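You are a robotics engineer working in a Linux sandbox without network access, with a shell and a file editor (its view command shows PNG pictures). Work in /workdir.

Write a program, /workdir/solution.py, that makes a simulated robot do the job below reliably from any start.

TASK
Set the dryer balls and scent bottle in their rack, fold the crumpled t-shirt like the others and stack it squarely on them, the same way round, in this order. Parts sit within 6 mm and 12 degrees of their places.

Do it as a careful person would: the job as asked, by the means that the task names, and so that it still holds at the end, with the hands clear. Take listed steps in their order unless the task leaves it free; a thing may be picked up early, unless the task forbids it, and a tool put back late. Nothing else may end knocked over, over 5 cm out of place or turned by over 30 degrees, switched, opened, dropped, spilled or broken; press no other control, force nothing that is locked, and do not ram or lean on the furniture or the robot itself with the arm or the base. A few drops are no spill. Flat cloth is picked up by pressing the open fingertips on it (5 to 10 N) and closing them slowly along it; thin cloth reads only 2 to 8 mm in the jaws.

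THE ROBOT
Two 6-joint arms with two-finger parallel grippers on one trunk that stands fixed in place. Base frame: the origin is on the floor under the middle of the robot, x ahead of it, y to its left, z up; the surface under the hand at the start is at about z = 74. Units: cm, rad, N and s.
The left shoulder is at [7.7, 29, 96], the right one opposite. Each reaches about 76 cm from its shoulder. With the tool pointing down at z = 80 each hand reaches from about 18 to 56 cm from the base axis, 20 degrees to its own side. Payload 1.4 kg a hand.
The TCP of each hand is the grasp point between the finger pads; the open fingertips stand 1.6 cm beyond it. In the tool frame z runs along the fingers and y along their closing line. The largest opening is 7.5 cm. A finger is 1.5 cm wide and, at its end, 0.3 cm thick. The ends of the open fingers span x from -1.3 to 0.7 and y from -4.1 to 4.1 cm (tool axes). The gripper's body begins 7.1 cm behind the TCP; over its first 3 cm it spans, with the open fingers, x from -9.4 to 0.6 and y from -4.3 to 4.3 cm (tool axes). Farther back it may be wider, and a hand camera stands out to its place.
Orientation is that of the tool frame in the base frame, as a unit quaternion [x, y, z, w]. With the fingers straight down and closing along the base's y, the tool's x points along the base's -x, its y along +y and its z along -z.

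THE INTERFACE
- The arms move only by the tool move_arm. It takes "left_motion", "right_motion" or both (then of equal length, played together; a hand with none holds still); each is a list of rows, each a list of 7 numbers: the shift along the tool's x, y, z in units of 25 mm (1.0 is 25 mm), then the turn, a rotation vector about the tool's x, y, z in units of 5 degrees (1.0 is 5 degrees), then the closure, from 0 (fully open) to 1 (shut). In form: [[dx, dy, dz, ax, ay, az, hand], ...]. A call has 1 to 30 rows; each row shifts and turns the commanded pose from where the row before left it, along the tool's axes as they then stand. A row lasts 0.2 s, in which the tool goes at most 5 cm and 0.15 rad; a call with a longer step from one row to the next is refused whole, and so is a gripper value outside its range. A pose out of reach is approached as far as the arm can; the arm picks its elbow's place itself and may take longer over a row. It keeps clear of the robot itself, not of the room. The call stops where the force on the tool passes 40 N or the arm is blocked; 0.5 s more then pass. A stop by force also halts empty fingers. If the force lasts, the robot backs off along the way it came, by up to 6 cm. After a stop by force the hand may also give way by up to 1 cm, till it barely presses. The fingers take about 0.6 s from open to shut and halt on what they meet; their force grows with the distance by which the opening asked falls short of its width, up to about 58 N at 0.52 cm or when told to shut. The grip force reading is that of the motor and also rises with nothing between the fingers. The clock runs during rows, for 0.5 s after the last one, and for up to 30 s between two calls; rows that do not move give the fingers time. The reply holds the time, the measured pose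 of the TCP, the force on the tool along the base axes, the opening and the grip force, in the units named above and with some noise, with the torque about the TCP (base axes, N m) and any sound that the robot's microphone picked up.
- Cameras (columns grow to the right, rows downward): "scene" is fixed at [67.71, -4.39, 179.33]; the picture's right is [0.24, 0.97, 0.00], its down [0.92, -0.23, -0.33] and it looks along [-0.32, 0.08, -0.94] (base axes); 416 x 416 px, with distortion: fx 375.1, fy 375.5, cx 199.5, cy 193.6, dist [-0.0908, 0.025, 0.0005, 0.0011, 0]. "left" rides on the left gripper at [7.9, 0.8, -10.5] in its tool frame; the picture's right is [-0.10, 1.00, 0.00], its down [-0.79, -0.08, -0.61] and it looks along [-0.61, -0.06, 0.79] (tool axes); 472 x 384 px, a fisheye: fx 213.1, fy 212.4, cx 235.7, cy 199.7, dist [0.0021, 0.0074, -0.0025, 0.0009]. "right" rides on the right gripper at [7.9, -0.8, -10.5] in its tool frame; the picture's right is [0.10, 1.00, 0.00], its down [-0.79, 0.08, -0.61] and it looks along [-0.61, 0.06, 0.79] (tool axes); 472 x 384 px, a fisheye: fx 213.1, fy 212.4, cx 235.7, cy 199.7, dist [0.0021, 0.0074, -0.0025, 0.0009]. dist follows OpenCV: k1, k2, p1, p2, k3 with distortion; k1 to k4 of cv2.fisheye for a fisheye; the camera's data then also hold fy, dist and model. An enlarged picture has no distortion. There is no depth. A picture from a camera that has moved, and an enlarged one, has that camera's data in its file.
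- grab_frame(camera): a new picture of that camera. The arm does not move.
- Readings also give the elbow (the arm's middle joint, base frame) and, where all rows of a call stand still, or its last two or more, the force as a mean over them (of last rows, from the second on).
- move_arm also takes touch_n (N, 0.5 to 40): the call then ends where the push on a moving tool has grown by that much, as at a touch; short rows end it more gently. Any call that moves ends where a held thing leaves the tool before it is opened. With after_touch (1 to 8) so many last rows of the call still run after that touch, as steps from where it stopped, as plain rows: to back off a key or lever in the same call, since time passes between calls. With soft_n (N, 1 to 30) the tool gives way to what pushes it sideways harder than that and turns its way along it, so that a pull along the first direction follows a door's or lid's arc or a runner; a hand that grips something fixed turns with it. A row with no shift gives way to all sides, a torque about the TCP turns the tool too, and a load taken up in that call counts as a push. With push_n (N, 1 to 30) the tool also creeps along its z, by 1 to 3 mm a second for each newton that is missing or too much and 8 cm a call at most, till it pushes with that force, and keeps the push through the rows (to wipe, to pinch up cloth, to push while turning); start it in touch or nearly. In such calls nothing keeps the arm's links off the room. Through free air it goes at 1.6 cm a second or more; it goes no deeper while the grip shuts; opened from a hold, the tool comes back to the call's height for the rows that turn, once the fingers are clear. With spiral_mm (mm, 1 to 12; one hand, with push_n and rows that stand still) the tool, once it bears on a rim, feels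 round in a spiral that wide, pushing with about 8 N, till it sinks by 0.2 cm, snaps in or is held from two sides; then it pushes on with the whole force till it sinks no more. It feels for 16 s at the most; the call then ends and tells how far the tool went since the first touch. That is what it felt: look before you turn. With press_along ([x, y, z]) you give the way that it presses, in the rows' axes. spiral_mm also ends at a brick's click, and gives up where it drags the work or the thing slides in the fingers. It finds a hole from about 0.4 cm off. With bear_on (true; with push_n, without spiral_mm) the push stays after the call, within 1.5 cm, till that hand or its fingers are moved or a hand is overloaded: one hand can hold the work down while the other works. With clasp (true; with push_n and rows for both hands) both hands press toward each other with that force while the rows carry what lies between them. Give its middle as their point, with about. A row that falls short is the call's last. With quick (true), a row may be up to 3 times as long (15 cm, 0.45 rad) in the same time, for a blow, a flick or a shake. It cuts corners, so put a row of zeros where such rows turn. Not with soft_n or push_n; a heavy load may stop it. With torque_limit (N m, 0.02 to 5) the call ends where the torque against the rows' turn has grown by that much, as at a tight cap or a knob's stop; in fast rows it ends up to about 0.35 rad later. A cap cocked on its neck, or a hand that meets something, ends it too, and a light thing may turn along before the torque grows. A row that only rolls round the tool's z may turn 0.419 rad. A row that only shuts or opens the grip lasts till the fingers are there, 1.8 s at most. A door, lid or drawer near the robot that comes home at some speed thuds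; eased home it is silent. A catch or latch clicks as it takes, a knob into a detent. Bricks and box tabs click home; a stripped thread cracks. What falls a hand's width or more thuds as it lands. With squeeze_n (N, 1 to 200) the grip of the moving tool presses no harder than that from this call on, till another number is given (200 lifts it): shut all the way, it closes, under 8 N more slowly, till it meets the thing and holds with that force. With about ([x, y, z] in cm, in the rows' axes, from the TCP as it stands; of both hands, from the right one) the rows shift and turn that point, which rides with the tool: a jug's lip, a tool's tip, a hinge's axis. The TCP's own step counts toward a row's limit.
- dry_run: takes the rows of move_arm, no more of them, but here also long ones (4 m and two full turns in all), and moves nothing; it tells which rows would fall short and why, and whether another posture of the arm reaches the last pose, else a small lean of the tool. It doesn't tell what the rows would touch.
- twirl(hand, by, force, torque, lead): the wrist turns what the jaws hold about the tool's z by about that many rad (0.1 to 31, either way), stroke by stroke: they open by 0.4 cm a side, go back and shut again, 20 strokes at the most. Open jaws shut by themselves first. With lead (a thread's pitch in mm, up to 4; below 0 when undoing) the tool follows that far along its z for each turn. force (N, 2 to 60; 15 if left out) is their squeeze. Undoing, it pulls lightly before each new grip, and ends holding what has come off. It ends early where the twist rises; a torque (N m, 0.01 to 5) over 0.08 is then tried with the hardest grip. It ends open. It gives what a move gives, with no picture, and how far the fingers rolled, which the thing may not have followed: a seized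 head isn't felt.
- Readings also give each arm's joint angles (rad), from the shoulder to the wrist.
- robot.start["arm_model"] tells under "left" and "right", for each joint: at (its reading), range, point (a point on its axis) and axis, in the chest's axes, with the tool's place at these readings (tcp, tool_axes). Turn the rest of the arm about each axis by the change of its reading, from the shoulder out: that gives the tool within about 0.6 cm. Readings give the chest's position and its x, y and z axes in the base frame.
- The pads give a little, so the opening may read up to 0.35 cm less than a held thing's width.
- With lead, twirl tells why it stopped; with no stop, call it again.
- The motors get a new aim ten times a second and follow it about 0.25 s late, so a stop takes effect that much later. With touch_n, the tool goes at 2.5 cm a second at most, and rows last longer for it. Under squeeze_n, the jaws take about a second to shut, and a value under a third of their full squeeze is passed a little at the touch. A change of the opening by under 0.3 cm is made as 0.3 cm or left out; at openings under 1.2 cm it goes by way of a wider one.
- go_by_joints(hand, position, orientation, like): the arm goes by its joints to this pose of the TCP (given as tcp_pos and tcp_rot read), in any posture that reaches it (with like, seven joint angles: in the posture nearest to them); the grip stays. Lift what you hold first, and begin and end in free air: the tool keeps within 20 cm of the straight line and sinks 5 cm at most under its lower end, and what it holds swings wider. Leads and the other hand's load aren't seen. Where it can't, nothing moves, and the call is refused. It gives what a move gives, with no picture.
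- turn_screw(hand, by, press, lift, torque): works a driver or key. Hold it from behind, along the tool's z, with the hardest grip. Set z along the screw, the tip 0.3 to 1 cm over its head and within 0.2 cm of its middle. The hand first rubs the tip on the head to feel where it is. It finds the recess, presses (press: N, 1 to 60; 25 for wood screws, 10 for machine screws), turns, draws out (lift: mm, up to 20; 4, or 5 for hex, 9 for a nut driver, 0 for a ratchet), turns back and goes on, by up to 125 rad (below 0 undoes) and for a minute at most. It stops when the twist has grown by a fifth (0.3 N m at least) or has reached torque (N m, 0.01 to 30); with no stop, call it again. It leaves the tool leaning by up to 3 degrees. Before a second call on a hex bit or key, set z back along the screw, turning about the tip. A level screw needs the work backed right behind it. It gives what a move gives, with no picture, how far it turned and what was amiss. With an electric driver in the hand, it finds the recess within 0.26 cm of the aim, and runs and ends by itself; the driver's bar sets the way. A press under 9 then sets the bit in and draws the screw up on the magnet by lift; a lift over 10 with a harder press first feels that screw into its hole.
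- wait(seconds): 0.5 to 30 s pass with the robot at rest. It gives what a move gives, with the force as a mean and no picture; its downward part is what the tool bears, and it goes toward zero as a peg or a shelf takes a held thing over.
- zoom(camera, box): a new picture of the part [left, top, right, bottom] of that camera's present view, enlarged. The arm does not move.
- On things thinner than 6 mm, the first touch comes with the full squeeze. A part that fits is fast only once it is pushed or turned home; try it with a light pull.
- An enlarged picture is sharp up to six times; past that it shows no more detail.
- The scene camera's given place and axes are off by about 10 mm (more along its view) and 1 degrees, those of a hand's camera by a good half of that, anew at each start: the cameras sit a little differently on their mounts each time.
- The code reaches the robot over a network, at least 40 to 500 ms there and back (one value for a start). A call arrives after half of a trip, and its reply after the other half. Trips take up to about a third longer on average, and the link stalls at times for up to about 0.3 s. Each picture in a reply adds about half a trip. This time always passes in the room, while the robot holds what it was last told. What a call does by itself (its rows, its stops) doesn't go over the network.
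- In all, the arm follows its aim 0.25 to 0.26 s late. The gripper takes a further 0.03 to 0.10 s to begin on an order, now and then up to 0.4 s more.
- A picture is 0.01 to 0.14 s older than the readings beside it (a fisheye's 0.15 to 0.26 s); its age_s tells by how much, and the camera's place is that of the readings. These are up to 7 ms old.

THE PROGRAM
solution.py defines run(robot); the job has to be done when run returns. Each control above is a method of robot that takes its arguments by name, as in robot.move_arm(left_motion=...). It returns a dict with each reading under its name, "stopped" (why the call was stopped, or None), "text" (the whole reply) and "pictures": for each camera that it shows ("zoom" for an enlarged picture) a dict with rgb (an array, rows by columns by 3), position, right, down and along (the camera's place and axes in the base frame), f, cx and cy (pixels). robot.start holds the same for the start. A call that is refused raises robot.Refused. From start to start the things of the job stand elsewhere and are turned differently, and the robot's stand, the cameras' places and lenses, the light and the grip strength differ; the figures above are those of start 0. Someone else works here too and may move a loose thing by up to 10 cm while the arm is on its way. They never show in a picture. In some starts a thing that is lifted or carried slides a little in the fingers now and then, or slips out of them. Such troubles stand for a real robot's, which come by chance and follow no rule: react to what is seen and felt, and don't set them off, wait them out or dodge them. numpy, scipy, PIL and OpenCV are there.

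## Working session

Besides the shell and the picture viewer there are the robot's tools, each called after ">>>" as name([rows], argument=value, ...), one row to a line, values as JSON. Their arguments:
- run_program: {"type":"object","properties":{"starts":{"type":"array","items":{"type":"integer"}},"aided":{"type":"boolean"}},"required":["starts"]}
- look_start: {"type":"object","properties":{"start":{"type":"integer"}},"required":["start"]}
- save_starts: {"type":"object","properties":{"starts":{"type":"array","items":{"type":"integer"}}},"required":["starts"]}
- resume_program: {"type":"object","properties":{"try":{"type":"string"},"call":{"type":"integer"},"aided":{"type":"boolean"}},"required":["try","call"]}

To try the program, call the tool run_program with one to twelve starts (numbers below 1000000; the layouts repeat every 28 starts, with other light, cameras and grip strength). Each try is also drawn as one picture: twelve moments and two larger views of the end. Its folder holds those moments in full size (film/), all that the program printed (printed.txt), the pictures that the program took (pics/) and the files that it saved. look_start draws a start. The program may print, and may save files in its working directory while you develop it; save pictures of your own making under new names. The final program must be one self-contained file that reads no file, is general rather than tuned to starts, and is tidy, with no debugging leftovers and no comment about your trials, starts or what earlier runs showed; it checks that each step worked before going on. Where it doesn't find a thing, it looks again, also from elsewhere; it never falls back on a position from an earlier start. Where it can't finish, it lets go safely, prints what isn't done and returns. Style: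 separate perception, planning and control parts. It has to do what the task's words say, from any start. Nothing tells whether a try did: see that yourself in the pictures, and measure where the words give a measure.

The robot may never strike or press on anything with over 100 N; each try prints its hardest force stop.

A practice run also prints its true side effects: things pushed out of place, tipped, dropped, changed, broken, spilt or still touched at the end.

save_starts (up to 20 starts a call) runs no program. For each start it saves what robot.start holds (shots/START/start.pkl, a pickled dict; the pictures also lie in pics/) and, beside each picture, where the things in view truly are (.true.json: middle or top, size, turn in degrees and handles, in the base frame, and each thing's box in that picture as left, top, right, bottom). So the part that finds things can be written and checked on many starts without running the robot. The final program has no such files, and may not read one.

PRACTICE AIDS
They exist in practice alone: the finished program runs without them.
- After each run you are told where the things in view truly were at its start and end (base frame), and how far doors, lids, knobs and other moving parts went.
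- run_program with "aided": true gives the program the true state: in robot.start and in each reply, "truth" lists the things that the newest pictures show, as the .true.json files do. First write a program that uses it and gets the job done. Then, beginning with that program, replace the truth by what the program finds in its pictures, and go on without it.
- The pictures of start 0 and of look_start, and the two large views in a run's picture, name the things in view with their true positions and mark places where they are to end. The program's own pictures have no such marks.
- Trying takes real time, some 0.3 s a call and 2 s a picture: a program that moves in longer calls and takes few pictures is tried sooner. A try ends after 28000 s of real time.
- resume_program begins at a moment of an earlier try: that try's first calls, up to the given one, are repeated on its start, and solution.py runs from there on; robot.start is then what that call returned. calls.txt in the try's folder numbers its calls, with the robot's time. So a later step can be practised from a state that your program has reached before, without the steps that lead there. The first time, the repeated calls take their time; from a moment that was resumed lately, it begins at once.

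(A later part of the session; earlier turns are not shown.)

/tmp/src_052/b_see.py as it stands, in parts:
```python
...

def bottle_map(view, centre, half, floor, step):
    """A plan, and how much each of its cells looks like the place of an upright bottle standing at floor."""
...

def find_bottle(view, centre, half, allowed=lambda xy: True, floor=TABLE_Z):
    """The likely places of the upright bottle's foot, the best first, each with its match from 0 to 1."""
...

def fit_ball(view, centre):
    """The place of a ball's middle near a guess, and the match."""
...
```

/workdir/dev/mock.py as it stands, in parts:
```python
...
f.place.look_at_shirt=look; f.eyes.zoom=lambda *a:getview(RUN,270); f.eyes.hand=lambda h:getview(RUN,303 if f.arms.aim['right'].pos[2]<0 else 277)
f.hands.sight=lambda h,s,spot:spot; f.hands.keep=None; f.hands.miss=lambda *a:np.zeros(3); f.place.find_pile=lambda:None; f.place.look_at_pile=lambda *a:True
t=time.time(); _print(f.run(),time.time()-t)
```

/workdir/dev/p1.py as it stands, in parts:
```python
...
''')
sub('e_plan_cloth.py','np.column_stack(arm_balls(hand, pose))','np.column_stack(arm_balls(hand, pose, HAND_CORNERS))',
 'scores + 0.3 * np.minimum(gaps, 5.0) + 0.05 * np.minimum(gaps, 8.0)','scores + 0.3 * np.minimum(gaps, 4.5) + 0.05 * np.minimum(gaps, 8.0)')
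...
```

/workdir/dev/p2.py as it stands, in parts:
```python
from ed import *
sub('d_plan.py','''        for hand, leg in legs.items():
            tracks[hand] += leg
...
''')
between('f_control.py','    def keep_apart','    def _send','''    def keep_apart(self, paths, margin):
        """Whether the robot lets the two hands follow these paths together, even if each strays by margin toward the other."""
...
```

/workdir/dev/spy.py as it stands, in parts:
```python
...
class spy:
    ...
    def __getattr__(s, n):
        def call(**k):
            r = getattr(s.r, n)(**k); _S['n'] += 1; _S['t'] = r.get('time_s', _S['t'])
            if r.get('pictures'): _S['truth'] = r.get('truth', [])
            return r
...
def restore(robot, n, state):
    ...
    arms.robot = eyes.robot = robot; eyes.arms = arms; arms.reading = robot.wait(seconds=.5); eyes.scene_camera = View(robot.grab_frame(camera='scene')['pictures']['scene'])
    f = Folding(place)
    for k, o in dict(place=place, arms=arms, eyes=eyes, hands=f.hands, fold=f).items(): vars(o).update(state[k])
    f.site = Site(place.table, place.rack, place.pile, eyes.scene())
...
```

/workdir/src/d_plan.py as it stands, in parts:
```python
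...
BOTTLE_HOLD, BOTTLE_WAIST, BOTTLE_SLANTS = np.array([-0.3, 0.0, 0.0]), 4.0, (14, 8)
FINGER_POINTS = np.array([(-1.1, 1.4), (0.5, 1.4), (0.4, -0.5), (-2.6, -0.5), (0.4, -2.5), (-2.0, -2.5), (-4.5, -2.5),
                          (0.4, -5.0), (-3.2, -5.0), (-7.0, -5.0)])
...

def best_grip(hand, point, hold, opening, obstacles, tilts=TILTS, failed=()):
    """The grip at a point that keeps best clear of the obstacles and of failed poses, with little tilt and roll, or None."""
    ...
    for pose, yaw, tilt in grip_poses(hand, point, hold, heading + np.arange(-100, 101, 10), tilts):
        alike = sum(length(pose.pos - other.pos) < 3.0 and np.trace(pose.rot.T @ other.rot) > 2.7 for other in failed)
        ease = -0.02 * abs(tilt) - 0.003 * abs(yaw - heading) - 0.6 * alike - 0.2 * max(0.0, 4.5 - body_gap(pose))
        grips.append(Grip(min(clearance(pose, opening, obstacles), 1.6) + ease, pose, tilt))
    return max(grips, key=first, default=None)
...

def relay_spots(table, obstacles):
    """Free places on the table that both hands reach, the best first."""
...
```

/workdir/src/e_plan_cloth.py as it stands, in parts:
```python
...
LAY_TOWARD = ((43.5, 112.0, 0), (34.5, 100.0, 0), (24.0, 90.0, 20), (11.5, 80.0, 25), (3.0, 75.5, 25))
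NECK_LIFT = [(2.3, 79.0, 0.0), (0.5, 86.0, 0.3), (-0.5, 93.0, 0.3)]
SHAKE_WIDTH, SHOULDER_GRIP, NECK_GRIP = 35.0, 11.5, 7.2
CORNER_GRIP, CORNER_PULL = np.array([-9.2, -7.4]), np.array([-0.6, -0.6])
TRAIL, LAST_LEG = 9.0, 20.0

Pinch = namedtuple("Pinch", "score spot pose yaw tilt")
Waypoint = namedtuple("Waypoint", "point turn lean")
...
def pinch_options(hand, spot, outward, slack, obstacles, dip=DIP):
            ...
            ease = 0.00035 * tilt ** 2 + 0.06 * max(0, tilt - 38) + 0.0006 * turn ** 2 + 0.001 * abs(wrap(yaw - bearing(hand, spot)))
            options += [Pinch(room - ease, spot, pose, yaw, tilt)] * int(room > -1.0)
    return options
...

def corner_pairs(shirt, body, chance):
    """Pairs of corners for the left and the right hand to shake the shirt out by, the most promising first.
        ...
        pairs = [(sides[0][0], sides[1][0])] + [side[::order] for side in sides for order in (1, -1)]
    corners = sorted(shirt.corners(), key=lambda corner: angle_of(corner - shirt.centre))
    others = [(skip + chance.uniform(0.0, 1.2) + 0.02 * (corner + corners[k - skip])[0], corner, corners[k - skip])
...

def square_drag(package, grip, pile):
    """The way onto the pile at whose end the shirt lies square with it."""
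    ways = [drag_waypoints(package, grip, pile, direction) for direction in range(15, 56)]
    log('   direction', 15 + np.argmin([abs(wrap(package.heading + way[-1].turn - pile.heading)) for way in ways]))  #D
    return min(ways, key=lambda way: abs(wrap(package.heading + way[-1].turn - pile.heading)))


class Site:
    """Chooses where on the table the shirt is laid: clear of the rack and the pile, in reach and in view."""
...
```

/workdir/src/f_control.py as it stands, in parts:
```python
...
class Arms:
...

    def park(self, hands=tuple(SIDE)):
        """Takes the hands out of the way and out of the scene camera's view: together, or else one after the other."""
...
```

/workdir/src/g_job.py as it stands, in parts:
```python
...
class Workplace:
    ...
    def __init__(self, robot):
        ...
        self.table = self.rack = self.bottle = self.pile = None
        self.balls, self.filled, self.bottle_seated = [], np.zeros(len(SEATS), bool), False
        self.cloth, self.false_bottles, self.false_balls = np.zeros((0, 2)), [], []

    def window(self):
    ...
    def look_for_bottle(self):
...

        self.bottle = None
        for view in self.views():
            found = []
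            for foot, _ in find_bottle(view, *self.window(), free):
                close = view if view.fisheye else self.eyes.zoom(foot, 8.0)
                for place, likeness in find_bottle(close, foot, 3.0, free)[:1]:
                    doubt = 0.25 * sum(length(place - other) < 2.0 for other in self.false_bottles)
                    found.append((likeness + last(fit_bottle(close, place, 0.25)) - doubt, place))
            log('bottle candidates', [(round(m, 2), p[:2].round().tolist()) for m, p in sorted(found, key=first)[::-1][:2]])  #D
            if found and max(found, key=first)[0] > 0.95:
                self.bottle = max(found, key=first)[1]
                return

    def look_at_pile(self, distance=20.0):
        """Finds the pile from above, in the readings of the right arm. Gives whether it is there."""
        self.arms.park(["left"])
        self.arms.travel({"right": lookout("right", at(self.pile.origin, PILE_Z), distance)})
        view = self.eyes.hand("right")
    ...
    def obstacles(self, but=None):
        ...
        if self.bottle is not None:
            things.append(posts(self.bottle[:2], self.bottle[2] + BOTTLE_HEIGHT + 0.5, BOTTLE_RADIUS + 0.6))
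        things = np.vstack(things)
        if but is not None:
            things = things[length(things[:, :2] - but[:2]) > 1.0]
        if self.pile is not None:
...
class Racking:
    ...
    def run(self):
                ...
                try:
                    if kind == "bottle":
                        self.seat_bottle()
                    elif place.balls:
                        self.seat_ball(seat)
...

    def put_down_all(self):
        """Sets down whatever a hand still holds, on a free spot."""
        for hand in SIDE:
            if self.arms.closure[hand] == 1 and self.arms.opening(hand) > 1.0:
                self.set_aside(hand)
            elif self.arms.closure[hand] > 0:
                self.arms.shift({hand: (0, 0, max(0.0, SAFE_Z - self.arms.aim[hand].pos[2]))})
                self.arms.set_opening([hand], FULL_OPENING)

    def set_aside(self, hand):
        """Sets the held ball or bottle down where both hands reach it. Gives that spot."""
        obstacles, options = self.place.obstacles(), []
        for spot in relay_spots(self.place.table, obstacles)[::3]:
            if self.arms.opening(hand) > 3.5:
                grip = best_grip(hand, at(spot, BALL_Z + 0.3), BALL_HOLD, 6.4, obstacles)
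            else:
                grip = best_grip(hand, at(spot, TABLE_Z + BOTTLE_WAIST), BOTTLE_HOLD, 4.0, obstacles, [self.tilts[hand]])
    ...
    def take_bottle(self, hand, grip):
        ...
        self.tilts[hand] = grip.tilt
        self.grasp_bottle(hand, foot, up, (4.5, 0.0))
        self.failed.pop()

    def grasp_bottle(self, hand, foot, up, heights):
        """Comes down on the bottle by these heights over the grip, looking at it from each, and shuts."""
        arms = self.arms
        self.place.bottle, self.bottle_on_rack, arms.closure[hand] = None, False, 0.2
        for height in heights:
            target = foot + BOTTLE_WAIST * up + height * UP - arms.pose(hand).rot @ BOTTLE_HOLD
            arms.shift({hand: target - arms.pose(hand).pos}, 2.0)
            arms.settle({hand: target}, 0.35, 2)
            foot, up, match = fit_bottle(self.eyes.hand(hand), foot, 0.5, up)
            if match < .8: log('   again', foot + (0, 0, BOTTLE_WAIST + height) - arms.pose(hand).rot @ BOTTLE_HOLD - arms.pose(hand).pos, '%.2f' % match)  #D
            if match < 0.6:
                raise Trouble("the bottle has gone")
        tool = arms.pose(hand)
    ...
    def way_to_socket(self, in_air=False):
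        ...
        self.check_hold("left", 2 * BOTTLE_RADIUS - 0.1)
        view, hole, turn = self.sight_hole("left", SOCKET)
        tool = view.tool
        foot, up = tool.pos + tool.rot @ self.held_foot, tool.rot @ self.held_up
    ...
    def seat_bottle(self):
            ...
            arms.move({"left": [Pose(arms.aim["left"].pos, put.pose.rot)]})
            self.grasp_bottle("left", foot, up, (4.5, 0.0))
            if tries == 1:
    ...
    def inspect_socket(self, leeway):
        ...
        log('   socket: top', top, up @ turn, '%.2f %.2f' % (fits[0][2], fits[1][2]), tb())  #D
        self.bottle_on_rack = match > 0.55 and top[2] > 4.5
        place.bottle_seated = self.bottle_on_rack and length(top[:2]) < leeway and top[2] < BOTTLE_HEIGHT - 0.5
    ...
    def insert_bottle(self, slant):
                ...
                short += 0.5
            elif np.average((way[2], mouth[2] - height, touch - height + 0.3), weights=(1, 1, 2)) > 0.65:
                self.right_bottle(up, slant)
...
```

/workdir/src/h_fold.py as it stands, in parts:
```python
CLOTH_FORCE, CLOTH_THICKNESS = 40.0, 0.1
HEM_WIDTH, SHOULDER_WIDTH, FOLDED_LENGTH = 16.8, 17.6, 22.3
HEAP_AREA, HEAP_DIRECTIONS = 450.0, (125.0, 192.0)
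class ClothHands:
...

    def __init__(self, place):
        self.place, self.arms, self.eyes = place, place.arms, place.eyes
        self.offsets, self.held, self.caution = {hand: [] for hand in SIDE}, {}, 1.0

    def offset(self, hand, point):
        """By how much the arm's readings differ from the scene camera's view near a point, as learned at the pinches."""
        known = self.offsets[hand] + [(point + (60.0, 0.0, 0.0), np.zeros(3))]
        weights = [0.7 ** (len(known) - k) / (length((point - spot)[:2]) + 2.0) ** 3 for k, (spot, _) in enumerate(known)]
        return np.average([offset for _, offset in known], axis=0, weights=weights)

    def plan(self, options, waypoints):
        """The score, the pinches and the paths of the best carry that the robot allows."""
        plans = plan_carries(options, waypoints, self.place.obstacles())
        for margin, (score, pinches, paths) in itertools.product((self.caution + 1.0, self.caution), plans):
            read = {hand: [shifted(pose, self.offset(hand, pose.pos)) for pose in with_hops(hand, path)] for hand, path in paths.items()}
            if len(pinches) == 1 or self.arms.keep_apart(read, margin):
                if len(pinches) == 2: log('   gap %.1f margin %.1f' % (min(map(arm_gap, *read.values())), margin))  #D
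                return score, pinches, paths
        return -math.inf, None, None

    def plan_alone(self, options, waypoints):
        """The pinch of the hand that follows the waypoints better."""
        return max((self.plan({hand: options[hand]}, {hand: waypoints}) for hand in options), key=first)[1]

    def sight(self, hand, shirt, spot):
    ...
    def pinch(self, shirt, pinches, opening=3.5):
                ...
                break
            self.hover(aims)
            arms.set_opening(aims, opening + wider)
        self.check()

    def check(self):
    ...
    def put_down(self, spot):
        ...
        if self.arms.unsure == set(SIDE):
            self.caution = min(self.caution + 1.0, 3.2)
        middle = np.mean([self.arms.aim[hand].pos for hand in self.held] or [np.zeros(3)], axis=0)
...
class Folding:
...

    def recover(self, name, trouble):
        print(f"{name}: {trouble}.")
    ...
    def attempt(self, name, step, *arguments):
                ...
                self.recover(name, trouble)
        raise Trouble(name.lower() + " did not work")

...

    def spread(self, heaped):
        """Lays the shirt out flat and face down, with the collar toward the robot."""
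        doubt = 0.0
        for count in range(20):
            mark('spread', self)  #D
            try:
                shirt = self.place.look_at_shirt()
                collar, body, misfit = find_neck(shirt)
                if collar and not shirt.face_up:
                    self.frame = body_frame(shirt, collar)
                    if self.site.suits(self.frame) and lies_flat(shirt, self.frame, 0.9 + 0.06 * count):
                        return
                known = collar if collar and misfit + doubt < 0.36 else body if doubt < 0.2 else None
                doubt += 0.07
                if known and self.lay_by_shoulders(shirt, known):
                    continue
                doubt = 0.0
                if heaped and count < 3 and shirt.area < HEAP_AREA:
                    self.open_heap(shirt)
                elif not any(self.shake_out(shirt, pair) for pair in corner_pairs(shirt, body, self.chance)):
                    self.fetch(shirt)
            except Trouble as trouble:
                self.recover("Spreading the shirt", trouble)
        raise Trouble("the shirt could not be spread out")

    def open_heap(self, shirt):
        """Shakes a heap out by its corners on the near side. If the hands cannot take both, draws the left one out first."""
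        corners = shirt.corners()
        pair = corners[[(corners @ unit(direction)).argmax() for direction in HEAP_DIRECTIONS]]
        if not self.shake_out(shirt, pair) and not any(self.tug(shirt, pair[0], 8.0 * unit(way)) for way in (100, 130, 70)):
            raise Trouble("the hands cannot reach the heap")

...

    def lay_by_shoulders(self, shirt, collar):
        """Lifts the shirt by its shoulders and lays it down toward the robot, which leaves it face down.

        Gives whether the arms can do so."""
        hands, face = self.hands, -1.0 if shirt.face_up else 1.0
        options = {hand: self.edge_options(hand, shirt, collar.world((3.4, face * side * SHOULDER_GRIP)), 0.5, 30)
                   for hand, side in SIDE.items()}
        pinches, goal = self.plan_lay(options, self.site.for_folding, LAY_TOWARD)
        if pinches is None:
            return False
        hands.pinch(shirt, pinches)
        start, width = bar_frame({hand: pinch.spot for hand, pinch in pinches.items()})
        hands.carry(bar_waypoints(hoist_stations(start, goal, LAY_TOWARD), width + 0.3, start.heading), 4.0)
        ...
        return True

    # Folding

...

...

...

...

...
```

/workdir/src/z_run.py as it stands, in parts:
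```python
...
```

```bash
cd /workdir/dev; cat > p3.py <<'EOF'
from ed import *
sub('e_plan_cloth.py','''NECK_LIFT =''','''LAY_FARTHER_TOWARD = LAY_TOWARD + ((-1.0, 75.5, 10),)
NECK_LIFT =''','CORNER_GRIP, CORNER_PULL = np.array([-9.2, -7.4]), np.array([-0.6, -0.6])\nTRAIL, LAST_LEG = 9.0, 20.0',
 'CORNER_PULL = np.array([0.6, -0.8])\nTRAIL, LAST_LEG, EDGE_TURN = 9.0, 20.0, 8.0')
between('e_plan_cloth.py','def corner_pairs','    corners = sorted(shirt.corners()','''def body_corners(shirt, body):
    """The corner of the hem and the sleeve on either side: first on the side that the left hand takes to lay the shirt face down."""
    face = -1.0 if shirt.face_up else 1.0
    return [[shirt.nearest(body.world((ahead, side * across))) for ahead, across in ((45.0, 18.0), (14.0, 26.0))] for side in (face, -face)]


def corner_pairs(shirt, body, chance):
    """Pairs of corners for the left and the right hand to shake the shirt out by, the most promising first.

    A shirt whose body is known is best taken by one side."""
    pairs = [side[::order] for side in body_corners(shirt, body) for order in (1, -1)] if body else []
''')
between('e_plan_cloth.py','def square_drag','class Site','''def square_drag(package, grip, pile):
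    """The way onto the pile at whose end the shirt lies square with it, though the pile's edge turns it a little."""
    ways = [drag_waypoints(package, grip, pile, direction) for direction in range(12, 50)]
    log('   direction', 12 + np.argmin([abs(wrap(package.heading + way[-1].turn + EDGE_TURN - pile.heading)) for way in ways]))  #D
    return min(ways, key=lambda way: abs(wrap(package.heading + way[-1].turn + EDGE_TURN - pile.heading)))


''')
sub('h_fold.py','HEM_WIDTH, SHOULDER_WIDTH, FOLDED_LENGTH = 16.8, 17.6, 22.3','HEM_WIDTH, SHOULDER_WIDTH, WIDEST_STRIP, FOLDED_LENGTH = 16.8, 17.2, 20.6, 22.3\nROUNDS = 7',
'''        self.offsets, self.held, self.caution = {hand: [] for hand in SIDE}, {}, 1.0
''','''        self.offsets, self.held, self.caution = {hand: [] for hand in SIDE}, {}, 0.6
''','itertools.product((self.caution + 1.0, self.caution), plans)','itertools.product((self.caution + 0.7, self.caution), plans)',
'self.caution = min(self.caution + 1.0, 3.2)','self.caution = min(self.caution + 0.4, 1.8)',
'''            self.hover(aims)
            arms.set_opening(aims, opening + wider)
''','''            self.hover(aims)
            arms.plan_opening(aims, opening + wider)
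            arms.move({hand: [Pose(arms.aim[hand].pos, pinches[hand].dip @ arms.aim[hand].rot)] for hand in aims})
''')
sub('e_plan_cloth.py','"score spot pose yaw tilt")','"score spot pose yaw tilt dip")',
 'Pinch(room - ease, spot, pose, yaw, tilt)','Pinch(room - ease, spot, pose, yaw, tilt, turn_about(at(0.07 * unit(outward + turn + 90), 0.0)))')
between('h_fold.py','    def __init__(self, place):\n        self.place, self.arms, self.eyes, self.hands','    def recover','''    def __init__(self, place):
        self.place, self.arms, self.eyes, self.hands = place, place.arms, place.eyes, ClothHands(place)
        self.site = self.frame = None
        self.chance, self.leeway = np.random.default_rng(0), 0.0

    def run(self):
        """Gives what is left undone. A fold that does not come out neat is shaken out and made again."""
        place = self.place
        place.cloth = np.zeros((0, 2))
        place.find_pile()
        self.site = Site(place.table, place.rack, place.pile, self.eyes.scene())
        for count in range(ROUNDS):
            try:
                self.spread(count == 0)
                self.fold_sides()
                self.attempt("Folding the shirt in half", self.fold_in_half)
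                self.attempt("Stacking the shirt", self.stack)
                return []
            except Spoiled as reason:
                print(f"Folding the shirt anew: {reason}.")
                self.leeway += 0.1
        return ["the shirt is not folded and stacked"]

''')
sub('h_fold.py','        raise Trouble(name.lower() + " did not work")','        raise Spoiled(name.lower() + " did not work")')
between('h_fold.py','    def spread(self, heaped):','    def open_heap','''    def spread(self, heaped):
        """Lays the shirt out flat and face down, with the collar toward the robot."""
        lays = []
        for count in range(20):
            mark('spread', self)  #D
            try:
                shirt = self.place.look_at_shirt()
                collar, body, misfit = find_neck(shirt)
                if collar and not shirt.face_up and misfit < 0.23 + 0.03 * len(lays):
                    self.frame = body_frame(shirt, collar)
                    if self.site.suits(self.frame) and lies_flat(shirt, self.frame, 0.9 + 0.04 * count):
                        return
                after = last(lays or [None])
                if len(lays) < 4 and collar and misfit < (0.27 if after == "shoulders" else 0.36):
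                    lays.append("shoulders")
                    if self.lay_by_shoulders(shirt, collar):
                        continue
                if len(lays) < 4 and body and after != "hem":
                    lays.append("hem")
                    if self.lay_by_hem(shirt, body):
                        continue
                lays = []
                if heaped and count < 3 and shirt.area < HEAP_AREA:
                    self.open_heap(shirt)
                elif not any(self.shake_out(shirt, pair) for pair in corner_pairs(shirt, body, self.chance)):
                    self.fetch(shirt)
            except Trouble as trouble:
                self.recover("Spreading the shirt", trouble)
        raise Spoiled("it could not be spread out")

''')
between('h_fold.py','    def lay_by_shoulders','    # Folding','''    def lay_by_shoulders(self, shirt, collar):
        """Lays the shirt down by its shoulders, which leaves it face down. Gives whether the arms can do so."""
        face = -1.0 if shirt.face_up else 1.0
        options = {hand: self.edge_options(hand, shirt, collar.world((3.4, face * side * SHOULDER_GRIP)), 0.5, 30)
                   for hand, side in SIDE.items()}
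        log('  shoulder lay')  #D
        return self.lay_toward(shirt, options, LAY_TOWARD)

    def lay_by_hem(self, shirt, body):
        """Lays the shirt down by its hem, which draws out a collar that is tucked under. Gives whether the arms can do so."""
        options = {hand: self.edge_options(hand, shirt, first(side), 0.9, 50) for hand, side in zip(SIDE, body_corners(shirt, body))}
        log('  hem lay')  #D
        return any(self.lay_toward(shirt, options, lay) for lay in (LAY_FARTHER_TOWARD, LAY_TOWARD))

    def lay_toward(self, shirt, options, lay):
        """Lifts the shirt and lays it down toward the robot, so that it trails flat behind the hands."""
        hands = self.hands
        pinches, goal = self.plan_lay(options, self.site.for_folding, lay)
        if pinches is None:
            return False
        hands.pinch(shirt, pinches)
        start, width = bar_frame({hand: pinch.spot for hand, pinch in pinches.items()})
        hands.carry(bar_waypoints(hoist_stations(start, goal, lay), width + 0.3, start.heading), 4.0)
        hands.carry(bar_waypoints(lay_stations(goal, lay), width + 0.3, start.heading))
        hands.release(-3.0 * unit(goal.heading), 3.0)
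        return True

''')
sub('h_fold.py','''for a in (5, 11, 17, 23, 29, 35, 41)]).T, ts())  #D
        return shirt
''','''for a in (5, 11, 17, 23, 29, 35, 41)]).T, ts())  #D
        ahead = self.frame.local(shirt.rim)[:, 0]
        if abs(ahead.min()) > 3.5 or abs(ahead.max() - SHIRT_LENGTH - 1.5) > 4.0:
            raise Spoiled("it does not lie stretched out")
        return shirt
''','np.array([5.0 + 2.0 * (side < 0), 7.5, 9.5])','np.array([5.5, 7.5, 9.5])')
between('h_fold.py','    def fold_sides(self):','    def fold_in_half','''    def tidy_strip(self):
        """Folds in what still sticks out at the sides. Gives the strip."""
        for last_look in (False, False, False, True):
            shirt = self.look()
            self.frame = body_frame(shirt, self.frame)
            rim = self.frame.local(shirt.rim)
            log('   width %.1f %.1f' % (rim[:, 1].min(), rim[:, 1].max()))  #D
            if np.ptp(rim[:, 1]) < WIDEST_STRIP + self.leeway:
                return shirt
            side = np.sign(rim[np.abs(rim[:, 1]).argmax(), 1])
            tip = rim[side * rim[:, 1] > (side * rim[:, 1]).max() - 0.5]
            tip = tip[len(tip) // 2] - (0.0, 0.6 * side)
            stations = np.clip(tip[0], 8.0, SHIRT_LENGTH - 4.0) + np.arange(-3.0, 3.1, 1.5)
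            if last_look or not self.fold_flap(shirt, tip, side, SHOULDER_WIDTH, stations, 4.5, 1.5):
                raise Spoiled("it is too wide")

    def fold_sides(self):
        mark('sides', self)  #D
        for step, side in itertools.product((self.fold_hem_corner, self.fold_sleeve), (1, -1)):
            self.attempt("Folding a side in", step, side)

''')
sub('h_fold.py','''        hands, shirt = self.hands, self.look()
        frame = body_frame(shirt, self.frame)
''','''        hands, shirt, frame = self.hands, self.tidy_strip(), self.frame
''')
between('h_fold.py','        place.look_at_pile(14.0)','        rim = package.local','''        shirt = place.look_at_shirt()
        package, size = find_package(shirt, self.frame.heading)
        faults = [fault for fault, excess in package_faults(shirt, package, size).items() if excess > self.leeway]
        log('package', package.origin, '%.1f' % package.heading, 'size', size, 'fill %.2f' % (shirt.area / size.prod()), ts())  #D
        if faults:
            raise Spoiled(", ".join(faults))
        place.look_at_pile(17.0)
        lookout_pose = self.arms.aim["right"]
''')
sub('h_fold.py',"""        log('package', package.origin, '%.1f' % package.heading, 'size', size, 'fill %.2f' % (shirt.area / size.prod()), 'grip', grip, ts())  #D
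""","""        log('   grip', grip)  #D
""",'''        self.arms.travel({"right": lookout("right", at(place.pile.origin, PILE_Z), 20.0)})
        self.eyes.hand("right")
''','''        self.arms.travel({"right": lookout_pose})
        self.eyes.hand("right"); log('over', te())  #D
''')
open('/workdir/src/z_run.py','w').write('''def run(robot):
    robot = spy(robot)  #D
    place, undone = Workplace(robot), []
    for name, stage in (("finding the rack", place.find_table_and_rack), ("racking", Racking(place).run), ("folding", Folding(place).run)):
        try:
            undone += stage() or []
        except (Trouble, robot.Refused) as trouble:
            undone.append(f"{name} ({trouble})")
            place.arms.let_go_gently()
            if place.rack is None:
                break
    place.arms.park()
    print("Not done: " + "; ".join(undone) if undone else "Done.")
''')
sub('f_control.py','    def park(self','''    def let_go_gently(self):
        """Lowers whatever a hand holds till it touches something, and opens."""
        for hand in SIDE:
            if self.closure[hand] == 1:
                for _ in range(4):
                    self._send({hand: rows_between([raised(self.aim[hand], -1.2 * row) for row in range(11)])}, touch_n=15.0)
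                    self.aim[hand] = self.pose(hand)
                    if self.reading["stopped"] or self._short_row():
                        break
                self.set_opening([hand], self.opening(hand) + 2.0)

    def park(self''')
EOF
python p3.py; python - <<'EOF'
import sys; sys.path.insert(0,'/workdir/dev')
from lib import *
# check the sense of the extra dip: the outer finger must go lower
p=pinch_options('left',np.array([45.,10,74]),180,0,np.zeros((0,4)))[0]
for R in (p.pose.rot,p.dip@p.pose.rot):
    f=[R@np.array([0,s*2,1.6]) for s in (1,-1)]; print(sorted((round(a[0],2),round(a[2],2)) for a in f))
EOF
```

```text
[(np.float64(-1.85), np.float64(-1.77)), (np.float64(2.13), np.float64(-1.42))]
[(np.float64(-1.72), np.float64(-1.89)), (np.float64(2.23), np.float64(-1.27))]
```

```bash
cd /workdir/dev; cat > p4.py <<'EOF'
from ed import *
sub('f_control.py','''                    self._send({hand: rows_between([raised(self.aim[hand], -1.2 * row) for row in range(11)])}, touch_n=15.0)
                    self.aim[hand] = self.pose(hand)
''','''                    track = [raised(self.aim[hand], -1.2 * row) for row in range(11)]
                    self.aim[hand] = track[-1]
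                    self._send({hand: rows_between(track)}, touch_n=15.0)
''')
between('b_see.py','def bottle_map','def find_bottle','''def glassy(plan):
    """How much each cell looks like a part of the bottle rather than like the wood round it."""
    around = cv2.medianBlur(np.uint8(np.clip(plan.light * 60 + 150, 0, 255)), int(4.5 / plan.step) * 2 + 1)
    return np.maximum.reduce([ramp((around - 150.0) / 60 - plan.light, 0.08, 0.3), plan.neutral(),
                              ramp(plan.green, -0.05, -0.14)]) * (1 - plan.teal())


def bottle_map(view, centre, half, floor, step):
    """A plan, and how much each of its cells looks like the place of an upright bottle standing at floor."""
    top = Plan(view, centre, half, floor + BOTTLE_HEIGHT, step)
    body = 0.0
    for height in (0.6, 4.0):
        plan = Plan(view, centre, half, floor + height, step)
        odd = glassy(plan)
        body += plan.ring_mean(odd, 0.0, BOTTLE_RADIUS)[0]
        body -= plan.ring_mean(odd, BOTTLE_RADIUS + 0.1, BOTTLE_RADIUS + 1.0)[0]
    return top, np.sqrt(cap_map(top) * np.maximum(body / 2, 0))


def find_fallen_bottle(view, centre, half, floor=TABLE_Z):
    """The likely places of a lying bottle, the best first, each as its foot, its axis and the match from 0 to 1."""
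    plan = Plan(view, centre, half, floor + BOTTLE_RADIUS, 0.25)
    odd, grey = glassy(plan) * plan.seen, plan.neutral() * ramp(plan.light, 0.25, -0.05)
    cells, maps = plan.step * np.moveaxis(np.mgrid[-16:17, -16:17], 0, -1), []
    for heading in range(0, 360, 10):
        ahead, across = np.moveaxis(Frame(-BOTTLE_HEIGHT / 2 * unit(heading), heading).local(cells), -1, 0)

        def mean(values, start, end, inner, outer):
            kernel = np.float32((start < ahead) & (ahead < end) & (inner <= np.abs(across)) & (np.abs(across) < outer))
            return cv2.filter2D(np.float32(values), -1, kernel / kernel.sum())

        body = mean(odd, 0.2, 4.2, 0.0, 1.0) - mean(odd, 0.2, 6.2, 1.5, 2.3)
        cap = mean(grey, 4.9, 6.2, 0.0, 0.7) - np.maximum(mean(grey, 4.9, 7.0, 1.2, 1.9), mean(plan.neutral(), 0.0, 0.7, 0.0, 1.0))
        maps.append(np.sqrt(np.maximum(body, 0) * np.maximum(cap, 0)))
    found = []
    for middle in plan.peaks(np.max(maps, axis=0), 0.25, 3.0)[:5]:
        matches = [plan.read(values, middle) for values in maps]
        axis = at(unit(10 * np.argmax(matches)), 0.0)
        found.append((at(middle, floor + BOTTLE_RADIUS) - BOTTLE_HEIGHT / 2 * axis, axis, float(max(matches))))
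    return found


''')
EOF
python p4.py; cat > t37.py <<'EOF'
from lib import *
for r,n in [('054/1',225),('054/1',207),('054/1',223),('052/1',88),('052/1',218),('052/1',230),('052/1',274),('052/1',70),('054/1',76),('054/1',89),('054/1',358),('054/0',52),('054/4',51),('054/11',80),('054/1',19),('054/14',14)]:
    try: v=getview(r,n)
    except Exception as e: print(r,n,e); continue
    B=[t for t in v.truth if 'bottle' in t['name']]
    if not B: print(r,n,'no truth'); continue
    c=np.array(B[0]['centre']); t=time.time(); out=[]
    for foot,axis,m in find_fallen_bottle(v,c,14.,c[2]-1.2 if B[0]['tilt']>45 else 74)[:2]:
        f,u,q=fit_bottle(v,foot,.5,axis,.15); out.append('%.2f+%.2f d%s h%.0f z%.1f'%(m,q,(f+3.2*u-c)[:2].round(1),angle_of(u),u[2]))
    st=[]
    for foot,l in find_bottle(v,c,8.,floor=c[2]-3.2 if B[0]['tilt']<45 else 74)[:1]: st.append('%.2f+%.2f'%(l,fit_bottle(v,foot,.25)[2]))
    print(r,n,'fish' if v.fisheye else 'scene',c,B[0]['tilt'],'LYING',out,'STAND',st)
EOF
python t37.py
```

```text
054/1 225 scene [51.6 33.3 77. ] 90 LYING ['0.55+0.66 d[0.4 0.3] h2 z0.1', '0.43+0.34 d[-2.2 -1.3] h-0 z-0.0'] STAND ['0.45+0.56']
054/1 207 fish [51.5 32.1 77. ] 90 LYING ['0.74+0.66 d[-0. -0.] h1 z-0.3', '0.60+0.62 d[-2.6 -0.7] h-10 z0.1'] STAND ['0.36+0.61']
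054/1 223 fish [51.6 33.3 77. ] 90 LYING ['0.80+0.66 d[-0.3 -1.4] h-1 z-0.2', '0.55+0.57 d[-1.5 12.6] h9 z-0.1'] STAND ['0.25+0.23']
052/1 88 fish [42.9 29.4 75.2] 90 LYING ['0.82+0.88 d[0.1 0.3] h160 z0.0', '0.63+0.29 d[-13.3 -11.5] h100 z-0.1'] STAND ['0.35+0.54']
052/1 218 fish [42.9 29.4 75.2] 90 LYING ['0.69+0.80 d[0.3 0.5] h168 z-0.3', '0.59+0.37 d[-13.8 -11.6] h99 z-0.2'] STAND ['0.24+0.53']
052/1 230 fish [42.9 29.4 75.2] 90 LYING ['0.80+0.91 d[-0.2  0.1] h160 z0.0', '0.53+0.24 d[-14.6  -0.7] h110 z0.1'] STAND ['0.38+0.42']
052/1 274 fish [42.9 29.4 75.2] 90 LYING ['0.52+0.47 d[4.1 2.7] h-180 z0.3', '0.43+0.33 d[11.4  5. ] h-112 z-0.3'] STAND ['0.28+0.52']
052/1 70 fish [43.9 32.3 75.2] 90 LYING ['0.62+0.83 d[-0.2  0.3] h161 z-0.1', '0.61+0.45 d[-13.9   8.1] h96 z-0.4'] STAND ['0.35+0.78']
054/1 76 fish [49.1 31.3 77.7] 0 LYING ['0.76+0.52 d[4.3 0.9] h-160 z-0.1', '0.66+0.53 d[ 0.6 -0.1] h-10 z-0.1'] STAND ['0.46+0.82']
054/1 89 fish [49.1 31.2 77.7] 0 LYING ['0.74+0.57 d[4.6 0.8] h-160 z0.1', '0.66+0.63 d[ 1.6 -0.1] h-10 z-0.3'] STAND ['0.47+0.86']
054/1 358 scene [50.6 30.6 77. ] 90 LYING ['0.41+0.45 d[-0.5  0.2] h-49 z-0.2', '0.40+0.43 d[12.5  2.7] h-20 z-0.1'] STAND ['0.34+0.18']
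054/0 52 scene [35.8 38.6 77.7] 0 LYING ['0.82+0.66 d[-0.8  0.4] h121 z-0.6', '0.64+0.53 d[5.8 8.8] h173 z-0.2'] STAND ['0.59+0.84']
054/4 51 scene [25.7 48.6 77.7] 0 LYING ['0.89+0.63 d[-0.9 -1.3] h111 z-0.6', '0.63+0.50 d[-2.   7.7] h9 z-0.2'] STAND ['0.63+0.86']
054/11 80 scene [72.3 12.9 77.7] 0 LYING ['0.49+0.40 d[0.6 0.1] h169 z0.3', '0.47+0.24 d[7.9 8. ] h-80 z0.1'] STAND ['0.54+0.64']
054/1 19 scene [ 55.1 -32.2  77.2] 0 LYING [] STAND []
054/14 14 scene [ 42.5 -15.3  77.2] 0 LYING ['0.51+0.37 d[1.3 0.1] h-152 z-0.2', '0.46+0.42 d[1.1 8.5] h-20 z0.1'] STAND ['0.78+0.84']
```

```bash
cd /workdir/dev; cat > p5.py <<'EOF'
from ed import *
sub('b_see.py','''def fit_ball(view, centre):''','''Sighting = namedtuple("Sighting", "score foot up")


def upright_bottles(view, centre, half, allowed=lambda xy: True, floor=TABLE_Z):
    return [Sighting(last(fit_bottle(view, foot, 0.25)) + 0.4 * likeness, foot, UP)
            for foot, likeness in find_bottle(view, centre, half, allowed, floor)[:1]]


def fallen_bottles(view, centre, half, floor):
    return [Sighting(last(fit_bottle(view, foot, 0.5, axis, 0.15)) + 0.4 * likeness - 0.03, foot, axis)
            for foot, axis, likeness in find_fallen_bottle(view, centre, half, floor)[:2]]


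def fit_ball(view, centre):''')
sub('d_plan.py','''def relay_spots''','''def righting_grips(hand, body, axis, spot, obstacles, failed):
    """The score and the grips that take a fallen bottle by its body and stand it on a spot, or None."""
    pairs = []
    for turn, tilt, upright in ((0, -40, 50), (180, 44, -46)):
        put = best_grip(hand, at(spot, TABLE_Z + FALLEN_WAIST), FALLEN_HOLD, 4.0, obstacles, [upright])
        for pose, _, _ in grip_poses(hand, body, FALLEN_HOLD, [angle_of(axis) + turn], [tilt] * bool(put)):
            score = min(clearance(pose, 5.0, obstacles), 1.0) + put.score - 0.6 * alike(pose, failed)
            pairs.append((score, Grip(score, pose, tilt), put))
    return max(pairs, key=first, default=None)


def relay_spots''','''        alike = sum(length(pose.pos - other.pos) < 3.0 and np.trace(pose.rot.T @ other.rot) > 2.7 for other in failed)
        ease = -0.02 * abs(tilt) - 0.003 * abs(yaw - heading) - 0.6 * alike - 0.2 * max(0.0, 4.5 - body_gap(pose))
''','''        ease = -0.02 * abs(tilt) - 0.003 * abs(yaw - heading) - 0.6 * alike(pose, failed) - 0.2 * max(0.0, 4.5 - body_gap(pose))
''','''def best_grip(hand''','''def alike(pose, others):
    """How many of the other poses are much like this one."""
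    return sum(length(pose.pos - other.pos) < 3.0 and np.trace(pose.rot.T @ other.rot) > 2.7 for other in others)


def best_grip(hand''','''FINGER_POINTS = np''','''FALLEN_HOLD, FALLEN_WAIST = np.array([-0.3, 0.0, 0.8]), 2.6
FINGER_POINTS = np''')
between('g_job.py','''        self.bottle = None
        for view in self.views():''','    def look_at_pile','''        self.bottle = None
        for view in self.views():
            found = []
            for foot, _ in find_bottle(view, *self.window(), free):
                found += upright_bottles(view if view.fisheye else self.eyes.zoom(foot, 8.0), foot, 3.0, free)
            for foot, axis, _ in find_fallen_bottle(view, *self.window()) * self.bottle_handled:
                middle = foot + BOTTLE_HEIGHT / 2 * axis
                if on_table(self.table, middle[:2], -1.0):
                    floor = RACK_Z if self.rack.distance(middle, RACK_SIZE) < 0 else TABLE_Z
                    found += fallen_bottles(view if view.fisheye else self.eyes.zoom(middle, 9.0), middle, 7.0, floor)
            found = [(score - 0.2 * sum(length(foot - other) < 2.0 for other in self.false_bottles), foot, up) for score, foot, up in found]
            log('bottle candidates', [(round(m, 2), p[:2].round().tolist(), u[2]) for m, p, u in sorted(found, key=first)[::-1][:3]])  #D
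            if found and max(found, key=first)[0] > 0.72:
                _, self.bottle, self.bottle_axis = max(found, key=first)
                return

''')
sub('g_job.py','''np.zeros(len(SEATS), bool), False
''','''np.zeros(len(SEATS), bool), False
        self.bottle_axis, self.bottle_handled = UP, False
''','''            things.append(posts(self.bottle[:2], self.bottle[2] + BOTTLE_HEIGHT + 0.5, BOTTLE_RADIUS + 0.6))
        things = np.vstack(things)
        if but is not None:
''','''            top = self.bottle[2] + max(BOTTLE_HEIGHT * self.bottle_axis[2], BOTTLE_RADIUS) + 0.5
            line = self.bottle[:2] + np.outer((0.0, 3.0, 6.0), self.bottle_axis[:2])
            things += [posts(line, top, BOTTLE_RADIUS + 0.6)] * (but is not self.bottle)
        things = np.vstack(things)
        if but is not None:
''','''                    if kind == "bottle":
                        self.seat_bottle()
''','''                    if kind == "bottle" and place.bottle_axis[2] < 0.5:
                        self.stand_bottle_up()
                        break
                    if kind == "bottle":
                        self.seat_bottle()
''','''        self.grasp_bottle(hand, foot, up, (4.5, 0.0))
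        self.failed.pop()

    def grasp_bottle(self, hand, foot, up, heights):
        """Comes down on the bottle by these heights over the grip, looking at it from each, and shuts."""
        arms = self.arms
        self.place.bottle, self.bottle_on_rack, arms.closure[hand] = None, False, 0.2
        for height in heights:
            target = foot + BOTTLE_WAIST * up + height * UP - arms.pose(hand).rot @ BOTTLE_HOLD
''','''        self.grasp_bottle(hand, foot, up)
        self.failed.pop()

    def stand_bottle_up(self):
        """Takes the fallen bottle across its body, turns the hand by a right angle and sets the bottle on its foot."""
        place, arms = self.place, self.arms
        foot, axis, obstacles = place.bottle, place.bottle_axis, place.obstacles(place.bottle)
        plans = [(righting_grips(hand, foot + FALLEN_WAIST * axis, axis, spot, obstacles, self.failed), hand)
                 for spot in relay_spots(place.table, obstacles)[::6] for hand in SIDE]
        plans = [(*plan, hand) for plan, hand in plans if plan]
        if not plans:
            raise Trouble("the fallen bottle is out of reach")
        _, take, put, hand = max(plans, key=first)
        self.failed.append(take.pose)
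        arms.park([OTHER[hand]])
        arms.travel({hand: raised(take.pose, HOVER)})
        view = self.eyes.hand(hand)
        guesses = find_fallen_bottle(view, foot + BOTTLE_HEIGHT / 2 * axis, 7.0, foot[2] - BOTTLE_RADIUS)[:2] + [(foot, axis, None)]
        foot, axis, match = max((fit_bottle(view, guess, 0.6, way, 0.12) for guess, way, _ in guesses), key=last)
        log('fallen', hand, place.bottle, place.bottle_axis, 'tilt', take.tilt, 'score %.1f' % take.score, 'seen', foot - place.bottle, axis, '%.2f' % match, tr('bottle', foot + 3.2 * axis))  #D
        if match < 0.55 or axis @ place.bottle_axis < 0.9:
            place.false_bottles.append(place.bottle)
            raise Trouble("the fallen bottle is not where it was")
        self.tilts[hand] = put.tilt
        self.grasp_bottle(hand, foot, axis, FALLEN_WAIST, FALLEN_HOLD, 0.45)
        self.set_down(hand, put.pose)

    def grasp_bottle(self, hand, foot, up, waist=BOTTLE_WAIST, hold=BOTTLE_HOLD, least_match=0.6):
        """Comes down on the bottle in two steps, looking at it after each, and shuts."""
        place, arms = self.place, self.arms
        place.bottle, place.bottle_axis, place.bottle_handled, self.bottle_on_rack = None, UP, True, False
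        arms.plan_opening([hand], 6.0 if up[2] > 0.5 else 5.0)
        for height in (4.5, 0.0):
            target = foot + waist * up + height * UP - arms.pose(hand).rot @ hold
''','''            if match < 0.6:
                raise Trouble("the bottle has gone")''','''            if match < least_match:
                raise Trouble("the bottle has gone")''',
'''foot + (0, 0, BOTTLE_WAIST + height) - arms.pose(hand).rot @ BOTTLE_HOLD''','''foot + waist * up + height * UP - arms.pose(hand).rot @ hold''',
'''self.grasp_bottle("left", foot, up, (4.5, 0.0))''','''self.grasp_bottle("left", foot, up)''',
'''np.average((way[2], mouth[2] - height, touch - height + 0.3), weights=(1, 1, 2)) > 0.65:''','''way[2] > 0.3 and np.average((way[2], mouth[2] - height, touch - height + 0.3), weights=(1, 1, 2)) > 0.65:''')
between('g_job.py','''        self.bottle_on_rack = match > 0.55''','''        view, hole, turn = self.sight_hole("left", SOCKET)
        up = at(offset''','''        pose, socket = self.arms.aim["left"], at(place.rack.world(SOCKET), RACK_Z - SOCKET_DEPTH)
        scene = place.look_at_rack()
        close = self.eyes.zoom(socket, 11.0)
        sightings = upright_bottles(close, socket, 2.5, floor=socket[2]) + fallen_bottles(close, socket, 9.0, RACK_Z)
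        best, offset = max(sightings, key=first, default=Sighting(0.0, socket, UP)), cap_offset(scene, place.rack, place.filled)
        log('   cap offset', offset, [(round(m, 2), u[2]) for m, _, u in sightings], tb())  #D
        self.bottle_on_rack = match > 0.55 and top[2] > 4.5 and (best.up[2] > 0.5 or best.score < match + 0.05)
        if offset is None:
            centred = length(top[:2]) < leeway
        else:
            centred = length(offset) < (0.95 if length(top[:2]) < leeway else 0.65)
        place.bottle_seated = self.bottle_on_rack and centred and top[2] < BOTTLE_HEIGHT - 0.5
        place.bottle = at(place.rack.world(SOCKET), RACK_Z - SOCKET_DEPTH) if self.bottle_on_rack else None
        if place.bottle_seated or not self.bottle_on_rack:
            return foot, up
        self.arms.travel({"left": pose})
        if offset is None or length(top[:2]) > leeway or top[2] > BOTTLE_HEIGHT - 0.5:
            return foot, up
''')
between('g_job.py','    def put_down_all','    def set_aside','''    def put_down_all(self):
        """Sets down whatever a hand still holds, on a free spot or else where it is."""
        arms = self.arms
        for hand in SIDE:
            try:
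                if arms.closure[hand] == 1 and arms.opening(hand) > 1.0:
                    self.set_aside(hand)
                elif arms.closure[hand] > 0:
                    arms.shift({hand: (0, 0, max(0.0, SAFE_Z - arms.aim[hand].pos[2]))})
                    arms.set_opening([hand], FULL_OPENING)
            except Trouble as trouble:
                print(f"Putting a thing down: {trouble}.")
                arms.let_go_gently()
                arms.closure[hand] = 0.0

''')
EOF
python p5.py; sed -n '/    def inspect_socket/,/    def insert_bottle/p' ../src/g_job.py; sed -i 's/f.hands.keep=None;/f.hands.keep=None; package_faults=lambda *a:{};/' mock.py; python mock.py '[159,187,203,203,218,232,244,257]+[280]*9' 2>&1 | grep -vE 'carried|press|LOOK|shut' | cut -c1-170 | tail -40
```

```text
    def inspect_socket(self, leeway):
        """Tells from above whether the bottle stands right in its socket, wrong, or not there. Gives its foot and axis."""
        place = self.place
        view, hole, turn = self.sight_hole("left", SOCKET)
        fits = [fit_bottle(view, hole - depth * turn[:, 2], spread, turn[:, 2], sway)
                for depth, spread, sway in ((SOCKET_DEPTH, 0.15, 0.05), (0.8, 0.4, 0.2))]
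        foot, up, match = fits[int(last(fits[1]) > last(fits[0]) + 0.12)]
        top = (foot + BOTTLE_HEIGHT * up - hole) @ turn
        log('   socket: top', top, up @ turn, '%.2f %.2f' % (fits[0][2], fits[1][2]), tb())  #D
        pose, socket = self.arms.aim["left"], at(place.rack.world(SOCKET), RACK_Z - SOCKET_DEPTH)
        scene = place.look_at_rack()
        close = self.eyes.zoom(socket, 11.0)
        sightings = upright_bottles(close, socket, 2.5, floor=socket[2]) + fallen_bottles(close, socket, 9.0, RACK_Z)
        best, offset = max(sightings, key=first, default=Sighting(0.0, socket, UP)), cap_offset(scene, place.rack, place.filled)
        log('   cap offset', offset, [(round(m, 2), u[2]) for m, _, u in sightings], tb())  #D
        self.bottle_on_rack = match > 0.55 and top[2] > 4.5 and (best.up[2] > 0.5 or best.score < match + 0.05)
        if offset is None:
            centred = length(top[:2]) < leeway
        else:
            centred = length(offset) < (0.95 if length(top[:2]) < leeway else 0.65)
        place.bottle_seated = self.bottle_on_rack and centred and top[2] < BOTTLE_HEIGHT - 0.5
        place.bottle = at(place.rack.world(SOCKET), RACK_Z - SOCKET_DEPTH) if self.bottle_on_rack else None
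        if place.bottle_seated or not self.bottle_on_rack:
            return foot, up
        self.arms.travel({"left": pose})
        if offset is None or length(top[:2]) > leeway or top[2] > BOTTLE_HEIGHT - 0.5:
            return foot, up
        view, hole, turn = self.sight_hole("left", SOCKET)
        up = at(offset, (CAP_FOOT + BOTTLE_HEIGHT) / 2)
        return fit_bottle(view, hole - SOCKET_DEPTH * turn[:, 2], 0.2, turn @ up / length(up))[:2]

    def insert_bottle(self, slant):
  3   0.0    site [65.5 -7.5  5. ] [3.3]
  3   0.0    site [26.  -4.5  5. ] [0.8]
  4   0.0    site [65.5 -7.5  5. ] [3.3]
  4   0.0    site [26.  -4.5  5. ] [0.8]
  4   0.0 shirt [ 50.9 -13.5] area 320 collar [56.6 -6.4] 229 0.47 body [44.1 10.6] -74 3.40 False 
Traceback (most recent call last):
  File "/workdir/dev/mock.py", line 28, in <module>
    t=time.time(); _print(f.run(),time.time()-t)
                          ~~~~~^^
  File "/workdir/src/h_fold.py", line 171, in run
    self.spread(count == 0)
    ~~~~~~~~~~~^^^^^^^^^^^^
  File "/workdir/src/h_fold.py", line 224, in spread
    self.open_heap(shirt)
    ~~~~~~~~~~~~~~^^^^^^^
  File "/workdir/src/h_fold.py", line 235, in open_heap
    if not self.shake_out(shirt, pair) and not any(self.tug(shirt, pair[0], 8.0 * unit(way)) for way in (100, 130, 70)):
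           ~~~~~~~~~~~~~~^^^^^^^^^^^^^
  File "/workdir/src/h_fold.py", line 273, in shake_out
    options = {hand: self.edge_options(hand, shirt, corner, 0.9, 50) for hand, corner in zip(SIDE, pair)}
                     ~~~~~~~~~~~~~~~~~^^^^^^^^^^^^^^^^^^^^^^^^^^^^^^
  File "/workdir/src/h_fold.py", line 197, in edge_options
    return pinch_options(hand, at(rim - inside * outward, TABLE_Z), angle_of(outward), slack, self.place.obstacles())
                                                                                              ~~~~~~~~~~~~~~~~~~~~^^
  File "/workdir/src/g_job.py", line 156, in obstacles
    top = self.bottle[2] + max(BOTTLE_HEIGHT * self.bottle_axis[2], BOTTLE_RADIUS) + 0.5
                                               ^^^^^^^^^^^^^^^^
AttributeError: 'Workplace' object has no attribute 'bottle_axis'
```

```bash
cd /workdir/dev; cat > p6.py <<'EOF'
from ed import *
sub('g_job.py','(best.up[2] > 0.5 or best.score < match + 0.05)','(best.up[2] > 0.5 or best.score < 0.72 or match > 0.88)')
s=open('spy.py').read()
s=s.replace("    f = Folding(place)\n","    f = Folding(place); place.bottle_axis, place.bottle_handled = UP, True\n")
s=s.replace("            if r.get('pictures'): _S","            if _S['t'] > _S['cap']: raise TimeoutError('cap')\n            if r.get('pictures'): _S").replace("'n': 0,","'n': 0, 'cap': 1080,")
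open('spy.py','w').write(s)
EOF
python p6.py; cat > x_fall.py <<'EOF'


_racking = Racking.run
def _knock(self):
    place, arms = self.place, self.arms
    k = int(abs(place.eyes.scene_camera.position[0]) * 1000) % 4
    if k < 2:
        try:
            place.look_at_rack(); place.look_for_balls(); place.look_for_bottle(); obs = place.obstacles(place.bottle)
            grips = [(g.score + (h == 'left'), h, g) for h in SIDE for g in [best_grip(h, place.bottle + BOTTLE_WAIST * UP, BOTTLE_HOLD, 6.0, obs)] if g]
            _, hand, grip = max(grips, key=first); self.take_bottle(hand, grip)
            spot = at(place.rack.world(SOCKET + (2.5, -3.0)), RACK_Z) if hand == 'left' and k else at(relay_spots(place.table, obs)[7], TABLE_Z)
            put = best_grip(hand, spot + (BOTTLE_WAIST + .6) * UP, BOTTLE_HOLD, 4.0, obs, [grip.tilt - 38, grip.tilt + 38])
            arms.travel({hand: put.pose}); self.let_go(hand); log('KNOCKED', spot)
        except Exception as e:
            log('knock failed', repr(e)); self.put_down_all()
    return _racking(self)
Racking.run = _knock
EOF
python mock.py '[159,187,203,203,218,232,244,257]+[280]*9' 2>&1 | grep -vE 'carried|press|LOOK|shut' | cut -c1-170 | tail -40; python - <<'EOF'
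import sys; sys.path.insert(0,'/workdir/dev')
import cam
print({i:int(abs(cam.load(i)['pictures']['scene']['position'][0])*1000)%4 for i in (0,1,3,5,22,7,9,13,16,17,19,24)})
EOF
```

```text
  3   0.0    site [65.5 -7.5  5. ] [3.3]
  3   0.0    site [26.  -4.5  5. ] [0.8]
  4   0.0    site [65.5 -7.5  5. ] [3.3]
  4   0.0    site [26.  -4.5  5. ] [0.8]
  4   0.0 shirt [ 50.9 -13.5] area 320 collar [56.6 -6.4] 229 0.47 body [44.1 10.6] -74 3.40 False 
Traceback (most recent call last):
  File "/workdir/dev/mock.py", line 28, in <module>
    t=time.time(); _print(f.run(),time.time()-t)
                          ~~~~~^^
  File "/workdir/src/h_fold.py", line 171, in run
    self.spread(count == 0)
    ~~~~~~~~~~~^^^^^^^^^^^^
  File "/workdir/src/h_fold.py", line 224, in spread
    self.open_heap(shirt)
    ~~~~~~~~~~~~~~^^^^^^^
  File "/workdir/src/h_fold.py", line 235, in open_heap
    if not self.shake_out(shirt, pair) and not any(self.tug(shirt, pair[0], 8.0 * unit(way)) for way in (100, 130, 70)):
           ~~~~~~~~~~~~~~^^^^^^^^^^^^^
  File "/workdir/src/h_fold.py", line 273, in shake_out
    options = {hand: self.edge_options(hand, shirt, corner, 0.9, 50) for hand, corner in zip(SIDE, pair)}
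                     ~~~~~~~~~~~~~~~~~^^^^^^^^^^^^^^^^^^^^^^^^^^^^^^
  File "/workdir/src/h_fold.py", line 197, in edge_options
    return pinch_options(hand, at(rim - inside * outward, TABLE_Z), angle_of(outward), slack, self.place.obstacles())
                                                                                              ~~~~~~~~~~~~~~~~~~~~^^
  File "/workdir/src/g_job.py", line 164, in obstacles
    return np.vstack([things, posts(self.rack.world(top), RACK_Z - 0.8, 1.0), posts(self.cloth, TABLE_Z + 3.5, 0.6)])
                                    ~~~~~~~~~~~~~~~^^^^^
  File "/workdir/src/a_head.py", line 91, in world
    return self.origin + np.asarray(local, float) @ self.axes
                         ~~~~~~~~~~~~~~~~~~~~~~~~~^~~~~~~~~~~
ValueError: matmul: Input operand 0 does not have enough dimensions (has 0, gufunc core with signature (n?,k),(k,m?)->(n?,m?) requires 1)
{0: 2, 1: 2, 3: 0, 5: 0, 22: 0, 7: 0, 9: 2, 13: 2, 16: 2, 17: 2, 19: 0, 24: 0}
```

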